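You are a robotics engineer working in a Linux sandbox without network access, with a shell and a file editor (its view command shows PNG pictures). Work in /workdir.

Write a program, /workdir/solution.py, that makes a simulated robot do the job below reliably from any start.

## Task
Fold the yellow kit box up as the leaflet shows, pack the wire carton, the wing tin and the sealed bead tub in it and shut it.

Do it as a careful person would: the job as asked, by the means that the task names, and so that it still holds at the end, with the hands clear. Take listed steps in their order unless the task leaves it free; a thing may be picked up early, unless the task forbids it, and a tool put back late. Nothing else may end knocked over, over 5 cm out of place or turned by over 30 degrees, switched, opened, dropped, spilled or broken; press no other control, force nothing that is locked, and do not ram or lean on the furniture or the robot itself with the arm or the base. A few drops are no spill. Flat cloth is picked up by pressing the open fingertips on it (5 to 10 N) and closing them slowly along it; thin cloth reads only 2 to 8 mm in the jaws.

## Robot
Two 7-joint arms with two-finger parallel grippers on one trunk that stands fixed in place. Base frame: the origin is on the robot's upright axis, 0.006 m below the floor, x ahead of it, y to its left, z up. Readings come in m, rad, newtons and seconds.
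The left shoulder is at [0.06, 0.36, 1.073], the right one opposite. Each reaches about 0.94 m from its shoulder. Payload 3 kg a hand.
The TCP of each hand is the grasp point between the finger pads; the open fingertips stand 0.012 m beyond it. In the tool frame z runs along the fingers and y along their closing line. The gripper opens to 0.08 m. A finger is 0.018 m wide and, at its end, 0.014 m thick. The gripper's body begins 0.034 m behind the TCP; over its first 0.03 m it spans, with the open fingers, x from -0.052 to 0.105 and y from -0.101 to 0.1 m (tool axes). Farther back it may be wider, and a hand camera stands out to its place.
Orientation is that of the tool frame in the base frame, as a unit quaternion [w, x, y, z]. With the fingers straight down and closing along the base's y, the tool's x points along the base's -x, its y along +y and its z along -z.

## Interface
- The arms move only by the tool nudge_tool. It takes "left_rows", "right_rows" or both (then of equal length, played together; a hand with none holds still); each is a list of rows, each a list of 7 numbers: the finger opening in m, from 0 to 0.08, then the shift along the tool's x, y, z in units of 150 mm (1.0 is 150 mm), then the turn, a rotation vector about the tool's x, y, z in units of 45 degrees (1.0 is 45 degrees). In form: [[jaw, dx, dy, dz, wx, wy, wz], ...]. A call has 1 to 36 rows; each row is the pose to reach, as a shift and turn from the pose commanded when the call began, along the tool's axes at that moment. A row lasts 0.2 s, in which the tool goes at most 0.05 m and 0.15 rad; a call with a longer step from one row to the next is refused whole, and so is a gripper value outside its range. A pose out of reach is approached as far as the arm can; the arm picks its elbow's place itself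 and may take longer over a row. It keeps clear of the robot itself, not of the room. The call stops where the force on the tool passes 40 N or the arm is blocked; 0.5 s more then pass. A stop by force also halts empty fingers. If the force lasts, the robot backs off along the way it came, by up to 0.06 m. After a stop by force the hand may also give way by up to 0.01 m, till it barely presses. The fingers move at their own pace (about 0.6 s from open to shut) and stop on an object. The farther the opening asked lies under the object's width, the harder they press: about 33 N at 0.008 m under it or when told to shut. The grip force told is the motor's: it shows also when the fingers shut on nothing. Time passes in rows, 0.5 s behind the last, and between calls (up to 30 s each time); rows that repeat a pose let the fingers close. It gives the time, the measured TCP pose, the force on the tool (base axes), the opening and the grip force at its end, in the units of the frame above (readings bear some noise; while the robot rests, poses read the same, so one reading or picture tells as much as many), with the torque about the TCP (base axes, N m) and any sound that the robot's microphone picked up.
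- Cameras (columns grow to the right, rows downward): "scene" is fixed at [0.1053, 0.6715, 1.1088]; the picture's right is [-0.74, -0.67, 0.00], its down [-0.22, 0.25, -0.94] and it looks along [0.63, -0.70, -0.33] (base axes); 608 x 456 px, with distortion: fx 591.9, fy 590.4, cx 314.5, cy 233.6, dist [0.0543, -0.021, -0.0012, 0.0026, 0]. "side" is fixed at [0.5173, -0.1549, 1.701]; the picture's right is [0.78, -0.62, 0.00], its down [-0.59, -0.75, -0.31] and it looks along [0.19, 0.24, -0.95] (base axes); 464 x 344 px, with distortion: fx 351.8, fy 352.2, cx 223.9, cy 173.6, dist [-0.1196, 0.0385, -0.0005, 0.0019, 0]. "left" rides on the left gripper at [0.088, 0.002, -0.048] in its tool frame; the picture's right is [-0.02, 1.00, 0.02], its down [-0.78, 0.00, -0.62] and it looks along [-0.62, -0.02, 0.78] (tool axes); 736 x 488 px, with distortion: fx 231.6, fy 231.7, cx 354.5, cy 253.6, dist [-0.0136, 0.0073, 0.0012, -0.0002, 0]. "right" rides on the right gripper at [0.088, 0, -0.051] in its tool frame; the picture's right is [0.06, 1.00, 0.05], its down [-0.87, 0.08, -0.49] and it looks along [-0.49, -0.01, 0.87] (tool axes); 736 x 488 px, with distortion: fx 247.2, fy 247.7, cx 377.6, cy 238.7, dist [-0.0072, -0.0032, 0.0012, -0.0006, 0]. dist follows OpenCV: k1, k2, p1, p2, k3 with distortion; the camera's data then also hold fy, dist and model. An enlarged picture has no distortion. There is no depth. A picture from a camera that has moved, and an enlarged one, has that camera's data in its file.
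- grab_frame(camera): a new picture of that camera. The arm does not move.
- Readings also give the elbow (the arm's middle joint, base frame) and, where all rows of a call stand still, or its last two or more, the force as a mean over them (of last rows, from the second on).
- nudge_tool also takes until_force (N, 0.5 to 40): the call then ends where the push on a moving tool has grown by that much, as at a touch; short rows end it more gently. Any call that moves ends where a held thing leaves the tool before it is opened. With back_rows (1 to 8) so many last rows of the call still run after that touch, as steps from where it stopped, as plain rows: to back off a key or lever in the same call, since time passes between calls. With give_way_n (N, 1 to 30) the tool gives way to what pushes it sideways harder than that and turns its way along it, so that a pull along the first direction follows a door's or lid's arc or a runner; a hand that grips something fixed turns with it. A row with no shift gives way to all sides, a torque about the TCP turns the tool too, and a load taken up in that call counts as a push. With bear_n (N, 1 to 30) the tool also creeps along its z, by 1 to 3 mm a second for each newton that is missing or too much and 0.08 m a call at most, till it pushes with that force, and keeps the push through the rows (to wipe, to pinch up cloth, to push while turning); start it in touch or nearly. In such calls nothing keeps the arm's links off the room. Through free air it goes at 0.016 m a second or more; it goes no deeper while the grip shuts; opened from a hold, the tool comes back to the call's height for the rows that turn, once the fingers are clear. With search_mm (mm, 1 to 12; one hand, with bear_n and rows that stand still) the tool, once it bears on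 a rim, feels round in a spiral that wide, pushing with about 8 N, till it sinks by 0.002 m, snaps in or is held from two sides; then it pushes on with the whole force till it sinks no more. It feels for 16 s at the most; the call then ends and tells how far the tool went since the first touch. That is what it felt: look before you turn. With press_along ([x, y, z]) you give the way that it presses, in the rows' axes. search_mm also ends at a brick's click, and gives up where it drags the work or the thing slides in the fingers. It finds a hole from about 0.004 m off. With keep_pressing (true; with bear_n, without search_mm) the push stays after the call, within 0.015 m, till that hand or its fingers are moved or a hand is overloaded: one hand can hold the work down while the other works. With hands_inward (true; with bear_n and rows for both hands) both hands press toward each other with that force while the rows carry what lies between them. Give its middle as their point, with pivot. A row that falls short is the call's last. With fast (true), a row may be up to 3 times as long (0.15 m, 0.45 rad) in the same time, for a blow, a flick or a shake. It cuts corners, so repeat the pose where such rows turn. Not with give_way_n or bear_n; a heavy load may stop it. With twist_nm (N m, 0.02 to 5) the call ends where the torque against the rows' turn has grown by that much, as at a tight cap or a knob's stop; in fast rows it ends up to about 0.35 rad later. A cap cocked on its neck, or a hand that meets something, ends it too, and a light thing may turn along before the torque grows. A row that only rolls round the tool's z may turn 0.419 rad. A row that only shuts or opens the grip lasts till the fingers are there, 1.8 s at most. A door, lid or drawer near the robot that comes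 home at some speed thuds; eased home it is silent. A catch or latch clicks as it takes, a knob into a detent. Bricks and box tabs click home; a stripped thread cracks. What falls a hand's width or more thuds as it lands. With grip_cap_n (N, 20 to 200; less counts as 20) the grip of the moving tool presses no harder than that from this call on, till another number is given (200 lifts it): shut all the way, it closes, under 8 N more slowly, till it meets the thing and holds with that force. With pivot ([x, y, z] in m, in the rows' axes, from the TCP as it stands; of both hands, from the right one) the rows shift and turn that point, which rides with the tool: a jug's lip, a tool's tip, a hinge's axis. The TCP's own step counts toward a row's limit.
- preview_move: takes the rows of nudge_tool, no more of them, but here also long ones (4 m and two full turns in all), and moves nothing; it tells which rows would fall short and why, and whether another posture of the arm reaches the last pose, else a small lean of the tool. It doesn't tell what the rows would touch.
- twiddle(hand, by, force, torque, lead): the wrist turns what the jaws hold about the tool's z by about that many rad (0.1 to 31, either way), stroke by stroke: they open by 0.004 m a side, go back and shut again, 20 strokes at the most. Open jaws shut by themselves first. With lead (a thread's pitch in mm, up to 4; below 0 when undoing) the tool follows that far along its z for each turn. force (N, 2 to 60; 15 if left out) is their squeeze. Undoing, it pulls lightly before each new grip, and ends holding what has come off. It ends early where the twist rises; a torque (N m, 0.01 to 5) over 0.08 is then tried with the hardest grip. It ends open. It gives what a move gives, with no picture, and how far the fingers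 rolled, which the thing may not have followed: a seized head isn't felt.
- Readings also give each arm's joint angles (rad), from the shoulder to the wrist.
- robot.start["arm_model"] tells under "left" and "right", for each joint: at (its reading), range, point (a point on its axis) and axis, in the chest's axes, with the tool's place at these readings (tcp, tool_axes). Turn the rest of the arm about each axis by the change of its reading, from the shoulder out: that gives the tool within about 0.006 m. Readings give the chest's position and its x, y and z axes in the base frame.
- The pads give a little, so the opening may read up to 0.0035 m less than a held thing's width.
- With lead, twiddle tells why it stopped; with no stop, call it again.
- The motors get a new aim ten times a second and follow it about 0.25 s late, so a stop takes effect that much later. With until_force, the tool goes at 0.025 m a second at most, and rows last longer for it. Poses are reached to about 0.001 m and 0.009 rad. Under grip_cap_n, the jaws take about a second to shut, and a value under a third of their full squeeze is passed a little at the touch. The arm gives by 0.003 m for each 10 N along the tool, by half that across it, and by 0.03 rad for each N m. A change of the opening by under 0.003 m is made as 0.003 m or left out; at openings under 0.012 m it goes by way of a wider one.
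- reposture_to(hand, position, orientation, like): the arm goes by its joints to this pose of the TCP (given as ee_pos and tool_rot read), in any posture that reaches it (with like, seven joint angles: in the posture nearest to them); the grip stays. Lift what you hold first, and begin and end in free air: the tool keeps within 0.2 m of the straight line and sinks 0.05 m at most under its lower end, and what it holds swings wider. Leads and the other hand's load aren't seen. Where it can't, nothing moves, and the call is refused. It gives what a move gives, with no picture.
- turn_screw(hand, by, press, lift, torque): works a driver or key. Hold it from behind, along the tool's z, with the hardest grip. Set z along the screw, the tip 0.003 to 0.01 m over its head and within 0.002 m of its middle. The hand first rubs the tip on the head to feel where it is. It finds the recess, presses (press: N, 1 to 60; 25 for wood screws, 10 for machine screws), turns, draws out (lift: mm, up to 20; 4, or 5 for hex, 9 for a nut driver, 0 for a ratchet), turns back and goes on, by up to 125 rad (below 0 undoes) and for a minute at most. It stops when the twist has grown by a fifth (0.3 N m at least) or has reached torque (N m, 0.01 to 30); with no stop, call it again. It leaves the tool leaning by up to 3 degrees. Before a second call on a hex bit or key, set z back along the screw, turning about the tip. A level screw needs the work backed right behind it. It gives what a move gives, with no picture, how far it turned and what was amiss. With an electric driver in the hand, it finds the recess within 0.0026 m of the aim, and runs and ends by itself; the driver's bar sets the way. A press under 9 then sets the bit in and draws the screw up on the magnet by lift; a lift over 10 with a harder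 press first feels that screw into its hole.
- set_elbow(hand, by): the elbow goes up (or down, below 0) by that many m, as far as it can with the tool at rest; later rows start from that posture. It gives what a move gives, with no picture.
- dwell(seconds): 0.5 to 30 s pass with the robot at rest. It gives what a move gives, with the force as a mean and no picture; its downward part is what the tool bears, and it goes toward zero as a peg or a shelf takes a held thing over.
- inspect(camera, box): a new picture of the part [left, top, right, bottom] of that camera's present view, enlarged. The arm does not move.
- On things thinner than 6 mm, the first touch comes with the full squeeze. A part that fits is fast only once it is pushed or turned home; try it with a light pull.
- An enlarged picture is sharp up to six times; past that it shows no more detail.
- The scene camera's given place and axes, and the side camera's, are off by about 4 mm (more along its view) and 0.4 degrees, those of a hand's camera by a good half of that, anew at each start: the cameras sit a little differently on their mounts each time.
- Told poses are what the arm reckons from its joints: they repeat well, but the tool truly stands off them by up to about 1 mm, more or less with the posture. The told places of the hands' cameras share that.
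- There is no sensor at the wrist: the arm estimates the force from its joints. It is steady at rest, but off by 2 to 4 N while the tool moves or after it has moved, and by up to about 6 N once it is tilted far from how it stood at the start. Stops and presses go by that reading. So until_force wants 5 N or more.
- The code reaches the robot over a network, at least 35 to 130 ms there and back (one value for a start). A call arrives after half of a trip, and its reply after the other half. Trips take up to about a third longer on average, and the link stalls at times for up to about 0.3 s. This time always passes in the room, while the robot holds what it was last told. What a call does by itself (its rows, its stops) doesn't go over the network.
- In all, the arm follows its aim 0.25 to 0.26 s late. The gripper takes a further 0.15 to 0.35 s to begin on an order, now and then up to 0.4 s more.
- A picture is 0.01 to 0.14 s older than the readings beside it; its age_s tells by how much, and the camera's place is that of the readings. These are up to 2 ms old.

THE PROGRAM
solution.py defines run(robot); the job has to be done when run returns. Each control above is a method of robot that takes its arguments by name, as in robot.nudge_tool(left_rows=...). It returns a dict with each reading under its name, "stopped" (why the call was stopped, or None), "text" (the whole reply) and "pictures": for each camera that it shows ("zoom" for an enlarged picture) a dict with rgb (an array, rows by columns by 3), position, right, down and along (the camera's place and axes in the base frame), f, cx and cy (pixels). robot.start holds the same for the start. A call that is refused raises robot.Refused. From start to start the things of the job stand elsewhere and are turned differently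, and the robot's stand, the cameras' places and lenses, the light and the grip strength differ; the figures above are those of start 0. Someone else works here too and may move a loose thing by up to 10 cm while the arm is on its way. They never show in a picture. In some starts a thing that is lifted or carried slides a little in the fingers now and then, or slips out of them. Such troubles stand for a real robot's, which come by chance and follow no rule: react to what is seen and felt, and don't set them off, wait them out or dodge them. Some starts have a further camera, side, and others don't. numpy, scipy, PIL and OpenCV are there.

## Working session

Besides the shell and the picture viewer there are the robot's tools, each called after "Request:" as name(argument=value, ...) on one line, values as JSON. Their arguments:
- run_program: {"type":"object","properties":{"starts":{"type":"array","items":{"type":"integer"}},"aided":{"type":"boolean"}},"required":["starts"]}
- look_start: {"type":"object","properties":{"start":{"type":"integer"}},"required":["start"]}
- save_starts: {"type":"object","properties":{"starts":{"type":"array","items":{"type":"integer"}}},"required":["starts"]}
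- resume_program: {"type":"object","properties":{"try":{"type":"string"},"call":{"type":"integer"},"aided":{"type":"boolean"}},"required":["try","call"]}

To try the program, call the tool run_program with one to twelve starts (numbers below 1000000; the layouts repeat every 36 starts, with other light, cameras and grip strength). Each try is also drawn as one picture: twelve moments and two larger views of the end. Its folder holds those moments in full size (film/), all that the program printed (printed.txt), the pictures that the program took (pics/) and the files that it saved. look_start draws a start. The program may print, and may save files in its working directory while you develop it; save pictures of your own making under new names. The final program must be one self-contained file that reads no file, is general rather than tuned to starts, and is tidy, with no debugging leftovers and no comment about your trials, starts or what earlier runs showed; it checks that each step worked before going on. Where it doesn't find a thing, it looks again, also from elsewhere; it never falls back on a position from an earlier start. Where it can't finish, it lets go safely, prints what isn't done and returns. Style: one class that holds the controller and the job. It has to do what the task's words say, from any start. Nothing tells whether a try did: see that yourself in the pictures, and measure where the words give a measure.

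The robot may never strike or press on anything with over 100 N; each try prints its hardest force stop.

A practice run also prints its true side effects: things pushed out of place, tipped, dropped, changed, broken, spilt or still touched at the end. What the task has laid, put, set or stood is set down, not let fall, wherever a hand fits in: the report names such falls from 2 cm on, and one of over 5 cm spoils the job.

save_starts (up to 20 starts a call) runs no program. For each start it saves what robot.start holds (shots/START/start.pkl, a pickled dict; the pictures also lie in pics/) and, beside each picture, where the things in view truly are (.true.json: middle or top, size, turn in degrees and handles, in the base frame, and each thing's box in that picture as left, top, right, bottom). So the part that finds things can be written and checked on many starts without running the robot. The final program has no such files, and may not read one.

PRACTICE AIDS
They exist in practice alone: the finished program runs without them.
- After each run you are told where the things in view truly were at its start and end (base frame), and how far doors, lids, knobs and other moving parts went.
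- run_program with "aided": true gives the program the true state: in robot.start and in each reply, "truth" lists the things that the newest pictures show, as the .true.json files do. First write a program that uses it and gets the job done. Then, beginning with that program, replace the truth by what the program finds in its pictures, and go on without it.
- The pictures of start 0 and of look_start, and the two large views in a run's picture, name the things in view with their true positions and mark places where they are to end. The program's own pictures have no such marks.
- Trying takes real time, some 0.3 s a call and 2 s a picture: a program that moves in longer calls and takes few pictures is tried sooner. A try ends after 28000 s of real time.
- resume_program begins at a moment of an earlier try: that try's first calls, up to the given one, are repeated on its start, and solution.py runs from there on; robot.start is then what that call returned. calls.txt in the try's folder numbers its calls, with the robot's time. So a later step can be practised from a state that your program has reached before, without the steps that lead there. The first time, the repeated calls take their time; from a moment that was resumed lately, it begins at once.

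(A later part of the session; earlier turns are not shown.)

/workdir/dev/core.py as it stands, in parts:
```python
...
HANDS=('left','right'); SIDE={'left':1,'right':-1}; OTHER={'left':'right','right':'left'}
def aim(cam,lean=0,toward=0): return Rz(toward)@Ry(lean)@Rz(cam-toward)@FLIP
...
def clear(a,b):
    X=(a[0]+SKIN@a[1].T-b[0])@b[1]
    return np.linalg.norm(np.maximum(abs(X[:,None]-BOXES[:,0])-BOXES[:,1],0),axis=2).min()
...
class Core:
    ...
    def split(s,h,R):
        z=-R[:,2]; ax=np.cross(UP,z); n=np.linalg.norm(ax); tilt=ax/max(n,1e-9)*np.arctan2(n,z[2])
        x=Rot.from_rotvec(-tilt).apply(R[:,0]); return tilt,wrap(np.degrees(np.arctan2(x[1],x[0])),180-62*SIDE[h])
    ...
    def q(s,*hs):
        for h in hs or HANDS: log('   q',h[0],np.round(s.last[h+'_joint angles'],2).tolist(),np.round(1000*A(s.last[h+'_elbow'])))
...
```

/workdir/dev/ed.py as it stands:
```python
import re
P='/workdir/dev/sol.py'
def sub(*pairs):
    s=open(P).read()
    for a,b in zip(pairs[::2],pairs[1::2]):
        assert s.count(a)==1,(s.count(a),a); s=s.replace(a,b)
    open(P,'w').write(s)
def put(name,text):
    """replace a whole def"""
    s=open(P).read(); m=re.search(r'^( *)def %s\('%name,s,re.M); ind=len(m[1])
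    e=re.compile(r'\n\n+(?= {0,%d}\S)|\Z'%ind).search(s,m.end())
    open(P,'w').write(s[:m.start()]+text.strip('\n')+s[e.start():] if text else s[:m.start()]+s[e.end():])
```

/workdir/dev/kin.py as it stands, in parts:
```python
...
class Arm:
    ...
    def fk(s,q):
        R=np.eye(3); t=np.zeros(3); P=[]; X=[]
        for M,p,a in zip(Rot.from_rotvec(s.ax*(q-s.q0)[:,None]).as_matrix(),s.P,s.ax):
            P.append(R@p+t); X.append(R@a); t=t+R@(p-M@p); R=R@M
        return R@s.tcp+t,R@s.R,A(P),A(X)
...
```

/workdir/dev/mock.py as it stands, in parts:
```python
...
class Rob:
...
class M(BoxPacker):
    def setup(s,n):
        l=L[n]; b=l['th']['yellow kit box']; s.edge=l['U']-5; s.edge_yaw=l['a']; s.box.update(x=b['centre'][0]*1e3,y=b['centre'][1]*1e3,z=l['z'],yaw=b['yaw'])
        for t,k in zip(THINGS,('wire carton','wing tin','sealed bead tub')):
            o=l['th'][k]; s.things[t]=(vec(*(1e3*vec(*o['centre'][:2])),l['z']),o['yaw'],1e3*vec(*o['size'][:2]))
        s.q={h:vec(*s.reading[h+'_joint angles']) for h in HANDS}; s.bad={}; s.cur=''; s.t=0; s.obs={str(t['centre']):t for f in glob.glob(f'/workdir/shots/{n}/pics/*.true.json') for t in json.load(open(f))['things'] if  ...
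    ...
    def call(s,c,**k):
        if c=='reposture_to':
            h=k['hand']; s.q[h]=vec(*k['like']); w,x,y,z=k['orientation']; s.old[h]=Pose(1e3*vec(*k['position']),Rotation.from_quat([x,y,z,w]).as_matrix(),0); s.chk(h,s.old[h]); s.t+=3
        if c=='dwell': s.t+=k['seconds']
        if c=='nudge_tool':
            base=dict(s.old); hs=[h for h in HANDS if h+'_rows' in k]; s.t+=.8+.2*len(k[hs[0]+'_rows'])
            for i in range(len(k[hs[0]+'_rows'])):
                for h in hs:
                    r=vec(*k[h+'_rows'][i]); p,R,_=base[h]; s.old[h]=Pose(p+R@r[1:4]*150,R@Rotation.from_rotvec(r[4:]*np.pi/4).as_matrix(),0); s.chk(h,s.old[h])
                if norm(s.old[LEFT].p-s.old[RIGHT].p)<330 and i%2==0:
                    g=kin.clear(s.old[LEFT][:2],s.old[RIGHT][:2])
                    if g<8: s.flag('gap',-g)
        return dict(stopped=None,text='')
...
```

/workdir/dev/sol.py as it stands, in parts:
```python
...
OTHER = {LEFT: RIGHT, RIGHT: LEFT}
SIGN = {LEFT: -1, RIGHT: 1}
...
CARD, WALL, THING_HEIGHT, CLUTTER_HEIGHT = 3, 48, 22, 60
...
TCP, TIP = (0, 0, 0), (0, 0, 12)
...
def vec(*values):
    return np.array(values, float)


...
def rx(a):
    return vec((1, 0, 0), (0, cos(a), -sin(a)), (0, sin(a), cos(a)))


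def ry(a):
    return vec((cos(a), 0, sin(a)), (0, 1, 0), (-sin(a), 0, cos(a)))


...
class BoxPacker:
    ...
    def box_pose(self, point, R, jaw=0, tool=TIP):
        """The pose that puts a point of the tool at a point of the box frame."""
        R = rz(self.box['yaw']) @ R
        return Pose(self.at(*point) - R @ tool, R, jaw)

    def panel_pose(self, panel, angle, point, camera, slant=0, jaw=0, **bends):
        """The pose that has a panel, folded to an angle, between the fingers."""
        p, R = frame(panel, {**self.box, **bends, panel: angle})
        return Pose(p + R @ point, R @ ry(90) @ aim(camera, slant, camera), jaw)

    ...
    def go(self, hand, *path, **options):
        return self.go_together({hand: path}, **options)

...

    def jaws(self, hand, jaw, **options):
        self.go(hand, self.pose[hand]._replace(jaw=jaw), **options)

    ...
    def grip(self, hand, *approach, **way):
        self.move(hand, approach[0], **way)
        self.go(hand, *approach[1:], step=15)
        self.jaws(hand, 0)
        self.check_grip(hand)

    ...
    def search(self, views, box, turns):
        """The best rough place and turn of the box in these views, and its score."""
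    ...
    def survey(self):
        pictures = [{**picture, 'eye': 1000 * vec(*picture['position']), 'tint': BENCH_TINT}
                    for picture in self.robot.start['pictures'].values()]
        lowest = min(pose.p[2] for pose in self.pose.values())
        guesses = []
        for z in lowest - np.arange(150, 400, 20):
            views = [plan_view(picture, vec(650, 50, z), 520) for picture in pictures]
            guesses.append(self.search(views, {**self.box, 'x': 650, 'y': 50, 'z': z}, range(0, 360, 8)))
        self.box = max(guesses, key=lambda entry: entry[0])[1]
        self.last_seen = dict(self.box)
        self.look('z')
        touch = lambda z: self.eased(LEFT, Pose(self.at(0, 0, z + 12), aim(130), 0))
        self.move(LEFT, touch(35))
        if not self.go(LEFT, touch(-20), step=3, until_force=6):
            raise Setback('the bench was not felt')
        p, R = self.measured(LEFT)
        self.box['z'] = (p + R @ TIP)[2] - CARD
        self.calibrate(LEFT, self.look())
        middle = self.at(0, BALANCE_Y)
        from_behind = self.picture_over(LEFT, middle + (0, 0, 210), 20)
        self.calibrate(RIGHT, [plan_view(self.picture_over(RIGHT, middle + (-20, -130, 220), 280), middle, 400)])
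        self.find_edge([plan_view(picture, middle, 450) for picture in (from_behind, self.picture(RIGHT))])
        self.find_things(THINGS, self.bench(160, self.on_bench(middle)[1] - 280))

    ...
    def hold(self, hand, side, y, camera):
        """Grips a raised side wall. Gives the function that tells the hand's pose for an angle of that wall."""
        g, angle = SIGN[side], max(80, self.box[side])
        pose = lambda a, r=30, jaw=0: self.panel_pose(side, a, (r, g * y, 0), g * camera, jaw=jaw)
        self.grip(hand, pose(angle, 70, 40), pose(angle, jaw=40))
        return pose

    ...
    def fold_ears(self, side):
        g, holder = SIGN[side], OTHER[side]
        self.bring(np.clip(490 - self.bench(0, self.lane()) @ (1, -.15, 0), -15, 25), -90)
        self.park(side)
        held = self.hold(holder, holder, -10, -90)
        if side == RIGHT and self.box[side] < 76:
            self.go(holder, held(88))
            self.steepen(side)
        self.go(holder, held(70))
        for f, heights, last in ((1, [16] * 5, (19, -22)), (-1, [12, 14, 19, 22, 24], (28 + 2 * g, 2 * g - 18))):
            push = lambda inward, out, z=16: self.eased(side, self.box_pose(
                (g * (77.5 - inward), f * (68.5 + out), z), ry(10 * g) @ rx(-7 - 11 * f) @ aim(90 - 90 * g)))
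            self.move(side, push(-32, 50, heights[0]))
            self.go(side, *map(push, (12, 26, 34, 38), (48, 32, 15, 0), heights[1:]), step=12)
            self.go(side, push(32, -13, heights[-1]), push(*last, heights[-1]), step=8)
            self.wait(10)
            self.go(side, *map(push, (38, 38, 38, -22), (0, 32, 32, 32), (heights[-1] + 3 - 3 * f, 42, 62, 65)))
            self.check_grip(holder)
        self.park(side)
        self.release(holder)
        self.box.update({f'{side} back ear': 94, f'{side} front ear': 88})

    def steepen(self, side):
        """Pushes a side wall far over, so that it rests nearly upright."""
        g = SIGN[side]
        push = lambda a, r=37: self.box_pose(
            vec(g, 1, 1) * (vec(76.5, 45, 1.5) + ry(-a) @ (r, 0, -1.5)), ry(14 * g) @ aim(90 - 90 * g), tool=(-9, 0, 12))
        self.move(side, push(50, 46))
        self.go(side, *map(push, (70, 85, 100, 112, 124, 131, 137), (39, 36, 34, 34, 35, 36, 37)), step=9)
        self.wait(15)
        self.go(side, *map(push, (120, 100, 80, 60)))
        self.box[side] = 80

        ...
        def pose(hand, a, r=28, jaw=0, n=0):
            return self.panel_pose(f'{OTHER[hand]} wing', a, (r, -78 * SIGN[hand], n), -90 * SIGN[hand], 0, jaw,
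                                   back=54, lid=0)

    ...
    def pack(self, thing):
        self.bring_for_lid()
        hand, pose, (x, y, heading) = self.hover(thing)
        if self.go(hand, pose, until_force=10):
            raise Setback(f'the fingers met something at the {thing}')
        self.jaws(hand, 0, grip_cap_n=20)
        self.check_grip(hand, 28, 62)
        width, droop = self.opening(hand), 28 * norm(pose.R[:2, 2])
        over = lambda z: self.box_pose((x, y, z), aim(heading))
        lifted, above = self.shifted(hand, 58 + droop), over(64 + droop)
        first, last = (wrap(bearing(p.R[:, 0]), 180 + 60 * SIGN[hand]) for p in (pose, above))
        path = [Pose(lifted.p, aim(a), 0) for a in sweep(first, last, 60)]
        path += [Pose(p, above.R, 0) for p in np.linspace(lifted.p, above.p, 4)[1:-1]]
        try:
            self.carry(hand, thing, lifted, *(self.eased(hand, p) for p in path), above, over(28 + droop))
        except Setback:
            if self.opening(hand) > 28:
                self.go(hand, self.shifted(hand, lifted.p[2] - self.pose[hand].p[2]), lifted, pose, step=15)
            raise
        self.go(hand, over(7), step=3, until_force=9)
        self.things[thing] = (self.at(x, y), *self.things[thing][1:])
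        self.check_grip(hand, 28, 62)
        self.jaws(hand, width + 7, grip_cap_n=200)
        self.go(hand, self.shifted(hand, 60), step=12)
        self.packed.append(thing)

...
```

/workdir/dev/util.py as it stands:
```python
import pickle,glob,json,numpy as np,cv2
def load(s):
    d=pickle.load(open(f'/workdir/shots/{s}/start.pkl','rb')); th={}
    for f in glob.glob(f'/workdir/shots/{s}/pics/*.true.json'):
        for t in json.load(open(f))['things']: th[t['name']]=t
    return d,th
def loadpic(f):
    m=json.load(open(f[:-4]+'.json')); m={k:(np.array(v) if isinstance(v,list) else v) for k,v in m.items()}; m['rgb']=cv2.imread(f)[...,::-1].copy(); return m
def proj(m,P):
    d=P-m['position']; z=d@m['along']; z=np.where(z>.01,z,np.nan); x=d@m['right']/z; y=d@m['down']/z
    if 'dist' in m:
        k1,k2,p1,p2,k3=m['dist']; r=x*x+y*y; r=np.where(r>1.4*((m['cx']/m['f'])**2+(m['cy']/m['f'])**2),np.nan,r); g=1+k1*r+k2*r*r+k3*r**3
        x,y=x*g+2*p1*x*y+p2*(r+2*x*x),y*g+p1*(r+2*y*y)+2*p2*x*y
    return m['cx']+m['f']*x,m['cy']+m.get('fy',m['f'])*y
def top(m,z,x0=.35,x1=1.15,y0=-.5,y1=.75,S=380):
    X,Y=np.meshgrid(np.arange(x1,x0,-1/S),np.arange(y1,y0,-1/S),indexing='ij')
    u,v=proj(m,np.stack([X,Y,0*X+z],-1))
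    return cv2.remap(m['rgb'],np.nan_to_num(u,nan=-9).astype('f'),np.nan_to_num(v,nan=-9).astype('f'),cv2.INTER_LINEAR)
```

```bash
cd /workdir && cat dev/kin.py | head -60; cat > dev/t10.py <<'E'
import sys,re,glob; sys.path.insert(0,'/workdir/dev')
import kin,numpy as np
np.set_printoptions(precision=2,suppress=True,linewidth=200)
for d in sorted(glob.glob('/workdir/runs/06[16]_start*')):
    full=open(d+'/full.txt').read().split('\n'); Q={}
    c=[l for l in full if re.search(r'fold_ears.* go l .*lfe=1[01-2]',l)]
    if not c: continue
    n=int(c[0].split()[0])
    for l in open(d+'/q.txt'):
        if int(l.split()[0])>n: break
        for m in re.findall(r"\('.*?\)",l): t=eval(m); Q[t[0]]=np.array(t[1])
    P={h:np.array(kin.ARM[h].fk(Q[h])[2]) for h in Q}
    seg=lambda p:np.concatenate([np.linspace(p[i],p[i+1],20) for i in range(3,6)])
    print(d[-11:],Q['left'],Q['right'],'d %.0f'%np.linalg.norm(seg(P['left'])[:,None]-seg(P['right'])[None],axis=2).min(),P['left'][5].round(),P['right'][5].round())
E
python3 dev/t10.py
```

```text
import numpy as np,sys
sys.path.insert(0,'/workdir/dev')
from util import load
exec(open('/workdir/dev/core.py').read().split('class Halt')[0])
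class Arm:
    def __init__(s,m,chest):
        s.q0=A(m['at']); s.lo,s.hi=A(m['range']).T; s.P=1000*(A(m['point'])+chest); s.ax=A(m['axis']); s.ax/=np.linalg.norm(s.ax,axis=1)[:,None]; s.tcp=1000*(A(m['tcp'])+chest); s.R=A(m['tool_axes']).T
    def fk(s,q):
        R=np.eye(3); t=np.zeros(3); P=[]; X=[]
        for M,p,a in zip(Rot.from_rotvec(s.ax*(q-s.q0)[:,None]).as_matrix(),s.P,s.ax):
            P.append(R@p+t); X.append(R@a); t=t+R@(p-M@p); R=R@M
        return R@s.tcp+t,R@s.R,A(P),A(X)
    def ik(s,q,p,R,pull=0,rest=None,n=30):
        for i in range(n):
            t,M,P,X=s.fk(q); e=np.r_[(p-t)/300,Rot.from_matrix(R@M.T).as_rotvec()]
            J=np.c_[np.cross(X,t-P)/300,X].T; Ji=J.T@np.linalg.inv(J@J.T+1e-4*np.eye(6)); d=Ji@e
            if pull: d+=pull*(np.eye(7)-Ji@J)@(rest-q)
            q=np.clip(q+d*min(1,.3/max(1e-9,abs(d).max())),s.lo,s.hi)
            if not pull and abs(e).max()<1e-3: break
        return q,abs(e).max()
d,_=load(16); ARM={h:Arm(d['arm_model'][h],A(d['chest position'])) for h in HANDS}
if __name__=='__main__':
    np.set_printoptions(precision=2)
    a=ARM['left']; print(a.fk(A(0.597, 0.696, -0.255, 1.874, -2.848, -0.574, 1.536))[::2])
    for c,yaw in(((555,118),-11),((520,330),-10),((630,330),-10),((520,120),10),((520,-70),30)):
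      for sw in(0,.7,1.2):
        G=lambda u:(A(*c,745)+Rz(yaw)@A(-76.5-35*cos(u),40,35*sin(u)),Rz(yaw)@Ry(u-90)@aim(90))
        q,e=a.ik(A(-sw*.8,.2,sw,2.,0,.8,-1.),*G(122),n=100); out=[]
        for u in range(122,13,-6):
            q,e=a.ik(q,*G(u)); out.append((*q,e))
        o=A(out); print(c,yaw,sw,o[0,:7],o[-1,:7],'min j6 %.2f err %.3f'%(o[:,5].min(),o[:,7].max()),'elb',a.fk(q)[2][3].round(),'wr',a.fk(q)[2][5].round())
/061_start1 [-0.01  0.36  0.3   2.62  0.55  0.06 -1.74] [0.57 0.82 0.21 1.75 0.34 0.4  0.3 ] d 194 [378. 261. 979.] [476.  24. 957.]
061_start16 [ 0.87  0.41 -0.05  2.49  0.85  0.11 -1.55] [ 0.22  0.51  0.38  2.35  0.73  0.19 -0.22] d 189 [315.  87. 977.] [ 404. -126.  977.]
/061_start2 [ 0.56  0.44  0.1   2.44  0.53  0.15 -1.56] [0.17 0.56 0.42 2.32 0.61 0.12 0.03] d 195 [367. 121. 975.] [ 411. -126.  967.]
/061_start3 [ 0.27  0.38  0.24  2.57  0.54  0.07 -1.64] [0.41 0.65 0.29 2.11 0.48 0.22 0.18] d 191 [363. 187. 978.] [431. -57. 960.]
/061_start6 [-0.2   0.3   0.48  2.75  0.46 -0.01 -1.65] [0.62 0.76 0.2  1.83 0.38 0.38 0.29] d 194 [340. 273. 986.] [447.  32. 968.]
/061_start8 [ 0.66  0.47  0.    2.36  0.54  0.17 -1.4 ] [ 0.24  0.59  0.28  2.17  0.56  0.3  -0.1 ] d 194 [386. 107. 977.] [ 467. -134.  974.]
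066_start10 [ 0.42  0.42  0.2   2.54  0.63  0.02 -1.54] [0.33 0.64 0.32 2.16 0.53 0.22 0.  ] d 193 [348. 151. 968.] [434. -83. 956.]
066_start11 [ 0.68  0.41  0.04  2.49  0.71  0.1  -1.57] [ 0.23  0.54  0.38  2.31  0.66  0.17 -0.08] d 194 [341. 113. 977.] [ 411. -117.  973.]
/066_start4 [ 0.68  0.48  0.    2.38  0.62  0.14 -1.44] [ 0.26  0.61  0.29  2.16  0.58  0.29 -0.12] d 186 [375. 105. 969.] [ 462. -121.  968.]
/066_start7 [ 0.2   0.4   0.32  2.61  0.51  0.01 -1.68] [0.37 0.65 0.36 2.2  0.48 0.1  0.26] d 192 [347. 190. 969.] [399. -62. 948.]
/066_start9 [ 0.71  0.42  0.05  2.49  0.75  0.09 -1.56] [ 0.21  0.55  0.39  2.33  0.67  0.16 -0.12] d 194 [330. 103. 973.] [ 406. -124.  966.]
```

```bash
cd /workdir && grep -n 'SKIN' -A6 dev/core.py | head -30; grep -rh 'near the other arm' runs/*/log.txt runs/*/full.txt | cut -c1-250 | sort | uniq | head; cat > dev/t11.py <<'E'
from mock import *
m=M(Rob()); m.setup(11); m.box.update(x=511,y=31,yaw=-90)
for side in HANDS:
  g,holder=SIGN[side],OTHER[side]
  for hy,ha in ((-10,70),(-5,70),(0,70),(-10,65),(-5,65)):
    H=m.panel_pose(holder,ha,(30,-g*hy,0),-g*-90); out=[]
    for f, heights, last in ((1, [16] * 5, (19, -22)), (-1, [12, 14, 19, 22, 24], (28 + 2 * g, 2 * g - 18))):
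        push = lambda inward, out, z=16: m.box_pose((g * (77.5 - inward), f * (68.5 + out), z), ry(10 * g) @ rx(-7 - 11 * f) @ aim(90 - 90 * g))
        P=[*map(push, (12, 26, 34, 38), (48, 32, 15, 0), heights[1:]),push(32, -13, heights[-1]), push(*last, heights[-1]),*map(push, (38, 38, 38, -22), (0, 32, 32, 32), (heights[-1] + 3 - 3 * f, 42, 62, 65))]
        out.append([round(kin.clear(p[:2],H[:2])) for p in P])
    print(side,hy,ha,out)
E
cd dev; python3 t11.py
```

```text
19:SKIN=np.concatenate([c+np.stack(np.meshgrid(*[np.linspace(-k,k,int(k/7)+2) for k in e]),-1).reshape(-1,3) for c,e in BOXES])
20-def clear(a,b):
21:    X=(a[0]+SKIN@a[1].T-b[0])@b[1]
22-    return np.linalg.norm(np.maximum(abs(X[:,None]-BOXES[:,0])-BOXES[:,1],0),axis=2).min()
23-class Halt(Exception): pass
24-class Core:
25-    def __init__(s,robot):
26-        s.r=robot; s.last=robot.start; s.cmd={}; s.truth={}; s.take(robot.start)
27-        for h in HANDS: s.cmd[h]=s.meas(h)
 ! 123 fold_ears:651 go l F1 o0.0 e24 stopped in row 1 (left hand): the arm was blocked (arm near the other arm); the commanded pose is now the meas
 ! 218 fold_ears:631 go l F3 o0.0 e23 stopped in row 14 (left hand): the arm was blocked (arm near the other arm); the commanded pose is now the mea
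 SETBACK 123 ['fold_ears:651', 'go:287'] stopped in row 1 (left hand): the arm was blocked (arm near the other arm); the commanded pose is no
 SETBACK 218 ['fold_ears:631', 'go:279'] stopped in row 14 (left hand): the arm was blocked (arm near the other arm); the commanded pose is n
123 fold_ears:651 go l F1 o0.0 e24 stopped in row 1 (left hand): the arm was blocked (arm near the other arm); the commanded pose is now the meas le=82
218 fold_ears:631 go l F3 o0.0 e23 stopped in row 14 (left hand): the arm was blocked (arm near the other arm); the commanded pose is now the mea x=503 z=735 ya=-92 ti=14 le=72
left -10 70 [[56, 39, 31, 27, 33, 37, 27, 34, 41, 97], [53, 39, 30, 16, 10, 15, 16, 23, 29, 80]]
left -5 70 [[55, 39, 31, 27, 33, 34, 27, 33, 40, 96], [53, 39, 30, 21, 12, 15, 21, 23, 29, 83]]
left 0 70 [[54, 39, 31, 27, 31, 30, 27, 32, 39, 95], [53, 39, 30, 26, 16, 16, 25, 23, 29, 86]]
left -10 65 [[64, 49, 41, 37, 43, 45, 37, 40, 48, 103], [63, 48, 36, 21, 19, 25, 19, 32, 35, 85]]
left -5 65 [[63, 49, 41, 37, 40, 42, 37, 39, 47, 102], [63, 48, 40, 25, 20, 25, 24, 32, 35, 88]]
right -10 70 [[56, 39, 31, 27, 33, 37, 27, 34, 41, 97], [53, 39, 30, 16, 10, 11, 16, 23, 29, 80]]
right -5 70 [[55, 39, 31, 27, 33, 34, 27, 33, 40, 96], [53, 39, 30, 21, 12, 12, 21, 23, 29, 83]]
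right 0 70 [[54, 39, 31, 27, 31, 30, 27, 32, 39, 95], [53, 39, 30, 26, 16, 15, 25, 23, 29, 86]]
right -10 65 [[64, 49, 41, 37, 43, 45, 37, 40, 48, 103], [63, 48, 36, 21, 19, 21, 19, 32, 35, 85]]
right -5 65 [[63, 49, 41, 37, 40, 42, 37, 39, 47, 102], [63, 48, 40, 25, 20, 21, 24, 32, 35, 88]]
```

```bash
cd /workdir/dev && python3 - <<'E'
from ed import *
sub("self.hold(holder, holder, -10, -90)","self.hold(holder, holder, 0, -90)","vec(76.5, 45, 1.5) + ry(-a)","vec(76.5, 55, 1.5) + ry(-a)",
"self.box['z'] = (p + R @ TIP)[2] - CARD","self.box['z'] = self.last_seen['z'] = (p + R @ TIP)[2] - CARD",
"""        g, angle = SIGN[side], max(80, self.box[side])
""","""        g, angle, wide = SIGN[side], max(80, self.box[side]), 24 if self.packed else 40
""","self.grip(hand, pose(angle, 70, 40), pose(angle, jaw=40))","self.grip(hand, pose(angle, 70, wide), pose(angle, jaw=wide))",
"""    def jaws(self, hand, jaw, **options):
        self.go(hand, self.pose[hand]._replace(jaw=jaw), **options)""","""    def jaws(self, hand, jaw, squeeze=200):
        self.go(hand, self.pose[hand]._replace(jaw=jaw), grip_cap_n=squeeze)""",
"self.jaws(hand, 0, grip_cap_n=20)","self.jaws(hand, 0, squeeze=20)","self.jaws(hand, width + 7, grip_cap_n=200)","self.jaws(hand, width + 7)")
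E
sed -i "s/if g<8: s.flag('gap',-g)/if g<int(os.environ.get('GAP',8)): s.flag('gap',-g)/; s/<330 and i%2==0/<330/" mock.py; GAP=22 G=gap python3 mock.py 11 16 1 | sed 's/ \[/\n[/g'; cd ..; echo; dev/F 066_start9 366 372 q | cut -c1-200; dev/F 066_start11 332 339 q | cut -c1-200; dev/F 066_start11 332 339; grep spot runs/066_start11/log.txt runs/066_start9/log.txt | cut -c1-140
```

```text
[11] ears:gap=-15 steepen:gap=-8
[16] ears:gap=-15 steepen:gap=-8
[1] ears:gap=-15 steepen:gap=-8 
366
367 ('right', [0.33, 0.52, -0.01, 1.63, 0.01, 0.99, -1.26], [709.0, -147.0, 956.0], [-1.6, -1.5, -1.0])
368 ('right', [0.35, 0.55, 0.0, 1.58, -0.15, 1.07, -2.2], [709.0, -146.0, 956.0], [-0.9, -0.1, 0.1])
369 ('right', [0.36, 0.76, -0.02, 1.6, -0.16, 0.83, -2.16], [709.0, -145.0, 818.0], [-2.6, 1.2, 2.0])
370
371 ('right', [0.36, 0.88, -0.02, 1.57, -0.17, 0.75, -2.15], [709.0, -145.0, 761.0], [-2.4, 1.5, 2.1])
372 ('left', [0.06, -0.21, -0.02, 2.53, -0.0, 0.82, -1.01], [501.0, 344.0, 991.0], [-0.8, -1.0, 1.6])
332 ('left', [0.07, -0.22, -0.04, 2.53, -0.01, 0.83, -1.01], [500.0, 345.0, 995.0], [1.5, -0.2, -1.5])
333 ('left', [0.74, 0.75, 0.0, 1.22, 0.08, 1.28, -0.98], [585.0, -142.0, 960.0], [0.2, 1.2, -3.2])
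334 ('left', [0.73, 0.93, 0.02, 1.27, 0.07, 1.05, -1.0], [585.0, -142.0, 821.0], [1.1, 0.0, 0.4])
335
336 ('left', [0.74, 1.04, 0.0, 1.23, 0.1, 0.99, -1.01], [585.0, -141.0, 763.0], [1.3, 0.9, 3.7])
337 ('left', [0.74, 1.04, 0.0, 1.23, 0.1, 0.99, -1.01], [585.0, -141.0, 763.0], [1.5, 0.2, 1.4])
338 ('left', [0.74, 0.93, 0.01, 1.26, 0.09, 1.07, -1.0], [585.0, -142.0, 825.0], [0.7, 0.0, -1.5])
339 ('left', [0.74, 0.93, 0.01, 1.26, 0.09, 1.07, -1.0], [585.0, -142.0, 825.0], [0.7, 0.2, -1.5])
332 pack:844 hover l F2 o54.0 e0  
333 pack:844 hover l F3 o54.0  
334 pack:844 hover l F1 o54.0 e0  
335 pack:844 hover   
336 pack:845 go l F4 o54.0 e0  
337 pack:847 jaws l F2 o37.5 g19 e0  
338 pack:856 carry l F2 o25.9 e1 row 4 the held thing left the tool
339 pack:856 carry l F2 o0.0 e0  
runs/066_start11/log.txt: 29 spot carton [-0.9 -0.1] -1 [2. 3.] tin [-0.5  0.9] -0 [ 0. -0.] tub [-0.6  1.1] 27 [1. 1.]
runs/066_start11/log.txt: 325 spot tin [0.1 0.6] -0 [ 2. -1.] tub [-0.   0.9] 27 [1. 2.]
runs/066_start11/log.txt: 335 spot tin [-0.2  0.7] -0 [ 0. -2.]
runs/066_start11/log.txt: 355 spot tub [-0.4  0.9] 27 [1. 2.]
runs/066_start11/log.txt: 358 spot tin [-0.5  0.4] -0 [0. 0.] tub [-0.4  1.4] 27 [1. 3.]
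runs/066_start11/log.txt: 366 spot tin [-0.6 -1.1] 0 [-0. -0.]
runs/066_start11/log.txt: 390 spot carton [-0.9  0.1] -0 [2. 2.]
runs/066_start11/log.txt: 393 spot carton [-0.2  0.7] 0 [2. 5.] tub [-0.6  1.6] 27 [0. 1.]
runs/066_start11/log.txt: 401 spot tub [0.9 0.6] 27 [2. 3.]
runs/066_start11/log.txt: 428 spot carton [-0.3  0.3] -0 [2. 4.]
runs/066_start11/log.txt: 436 spot carton [-1.8 -0.2] 0 [1. 2.]
runs/066_start11/log.txt: 440 spot carton [-0.5  1.4] -1 [3. 4.]
runs/066_start11/log.txt: 448 spot carton [-0.3  1.6] -0 [1. 2.]
runs/066_start9/log.txt: 29 spot carton [ 0.2 -1.4] 0 [1. 2.] tin [-0.2 -2.6] 0 [0. 1.] tub [-0.1 -0.9] 7 [2. 2.]
runs/066_start9/log.txt: 325 spot tin [ 0.3 -2.5] 1 [2. 0.] tub [ 0.3 -1.1] 7 [3. 3.]
runs/066_start9/log.txt: 335 spot tin [-0.4 -0.7] 1 [ 1. -1.]
runs/066_start9/log.txt: 359 spot carton [ 0.3 -1.1] 1 [1. 2.]
runs/066_start9/log.txt: 362 spot carton [-0.1 -0.9] 0 [2. 2.] tub [-0.6  0.6] 7 [3. 3.]
runs/066_start9/log.txt: 370 spot tub [-0.1 -0.4] 7 [3. 4.]
runs/066_start9/log.txt: 387 spot carton [ 0.5 -1.1] -0 [1. 2.]
runs/066_start9/log.txt: 390 spot carton [ 0.1 -0.9] 0 [2. 2.] tub [-0.6  0.1] 7 [2. 3.]
runs/066_start9/log.txt: 398 spot tub [0.9 0.6] 7 [3. 3.]
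runs/066_start9/log.txt: 415 spot carton [ 0.3 -1.1] -0 [1. 2.]
runs/066_start9/log.txt: 418 spot carton [-0.  -0.8] 0 [2. 2.] tub [-0.9  0.3] -38 [3. 3.]
runs/066_start9/log.txt: 426 spot tub [-0.9  0.8] 7 [3. 4.]
```

```bash
cd /workdir/dev && python3 - <<'E'
from ed import *
sub("        if self.go(hand, pose, until_force=10):\n","        if self.go(hand, pose, until_force=10) and self.pose[hand].p[2] > pose.p[2] + 5:\n")
E
cd ..; dev/B
```

```text
(no output)
```

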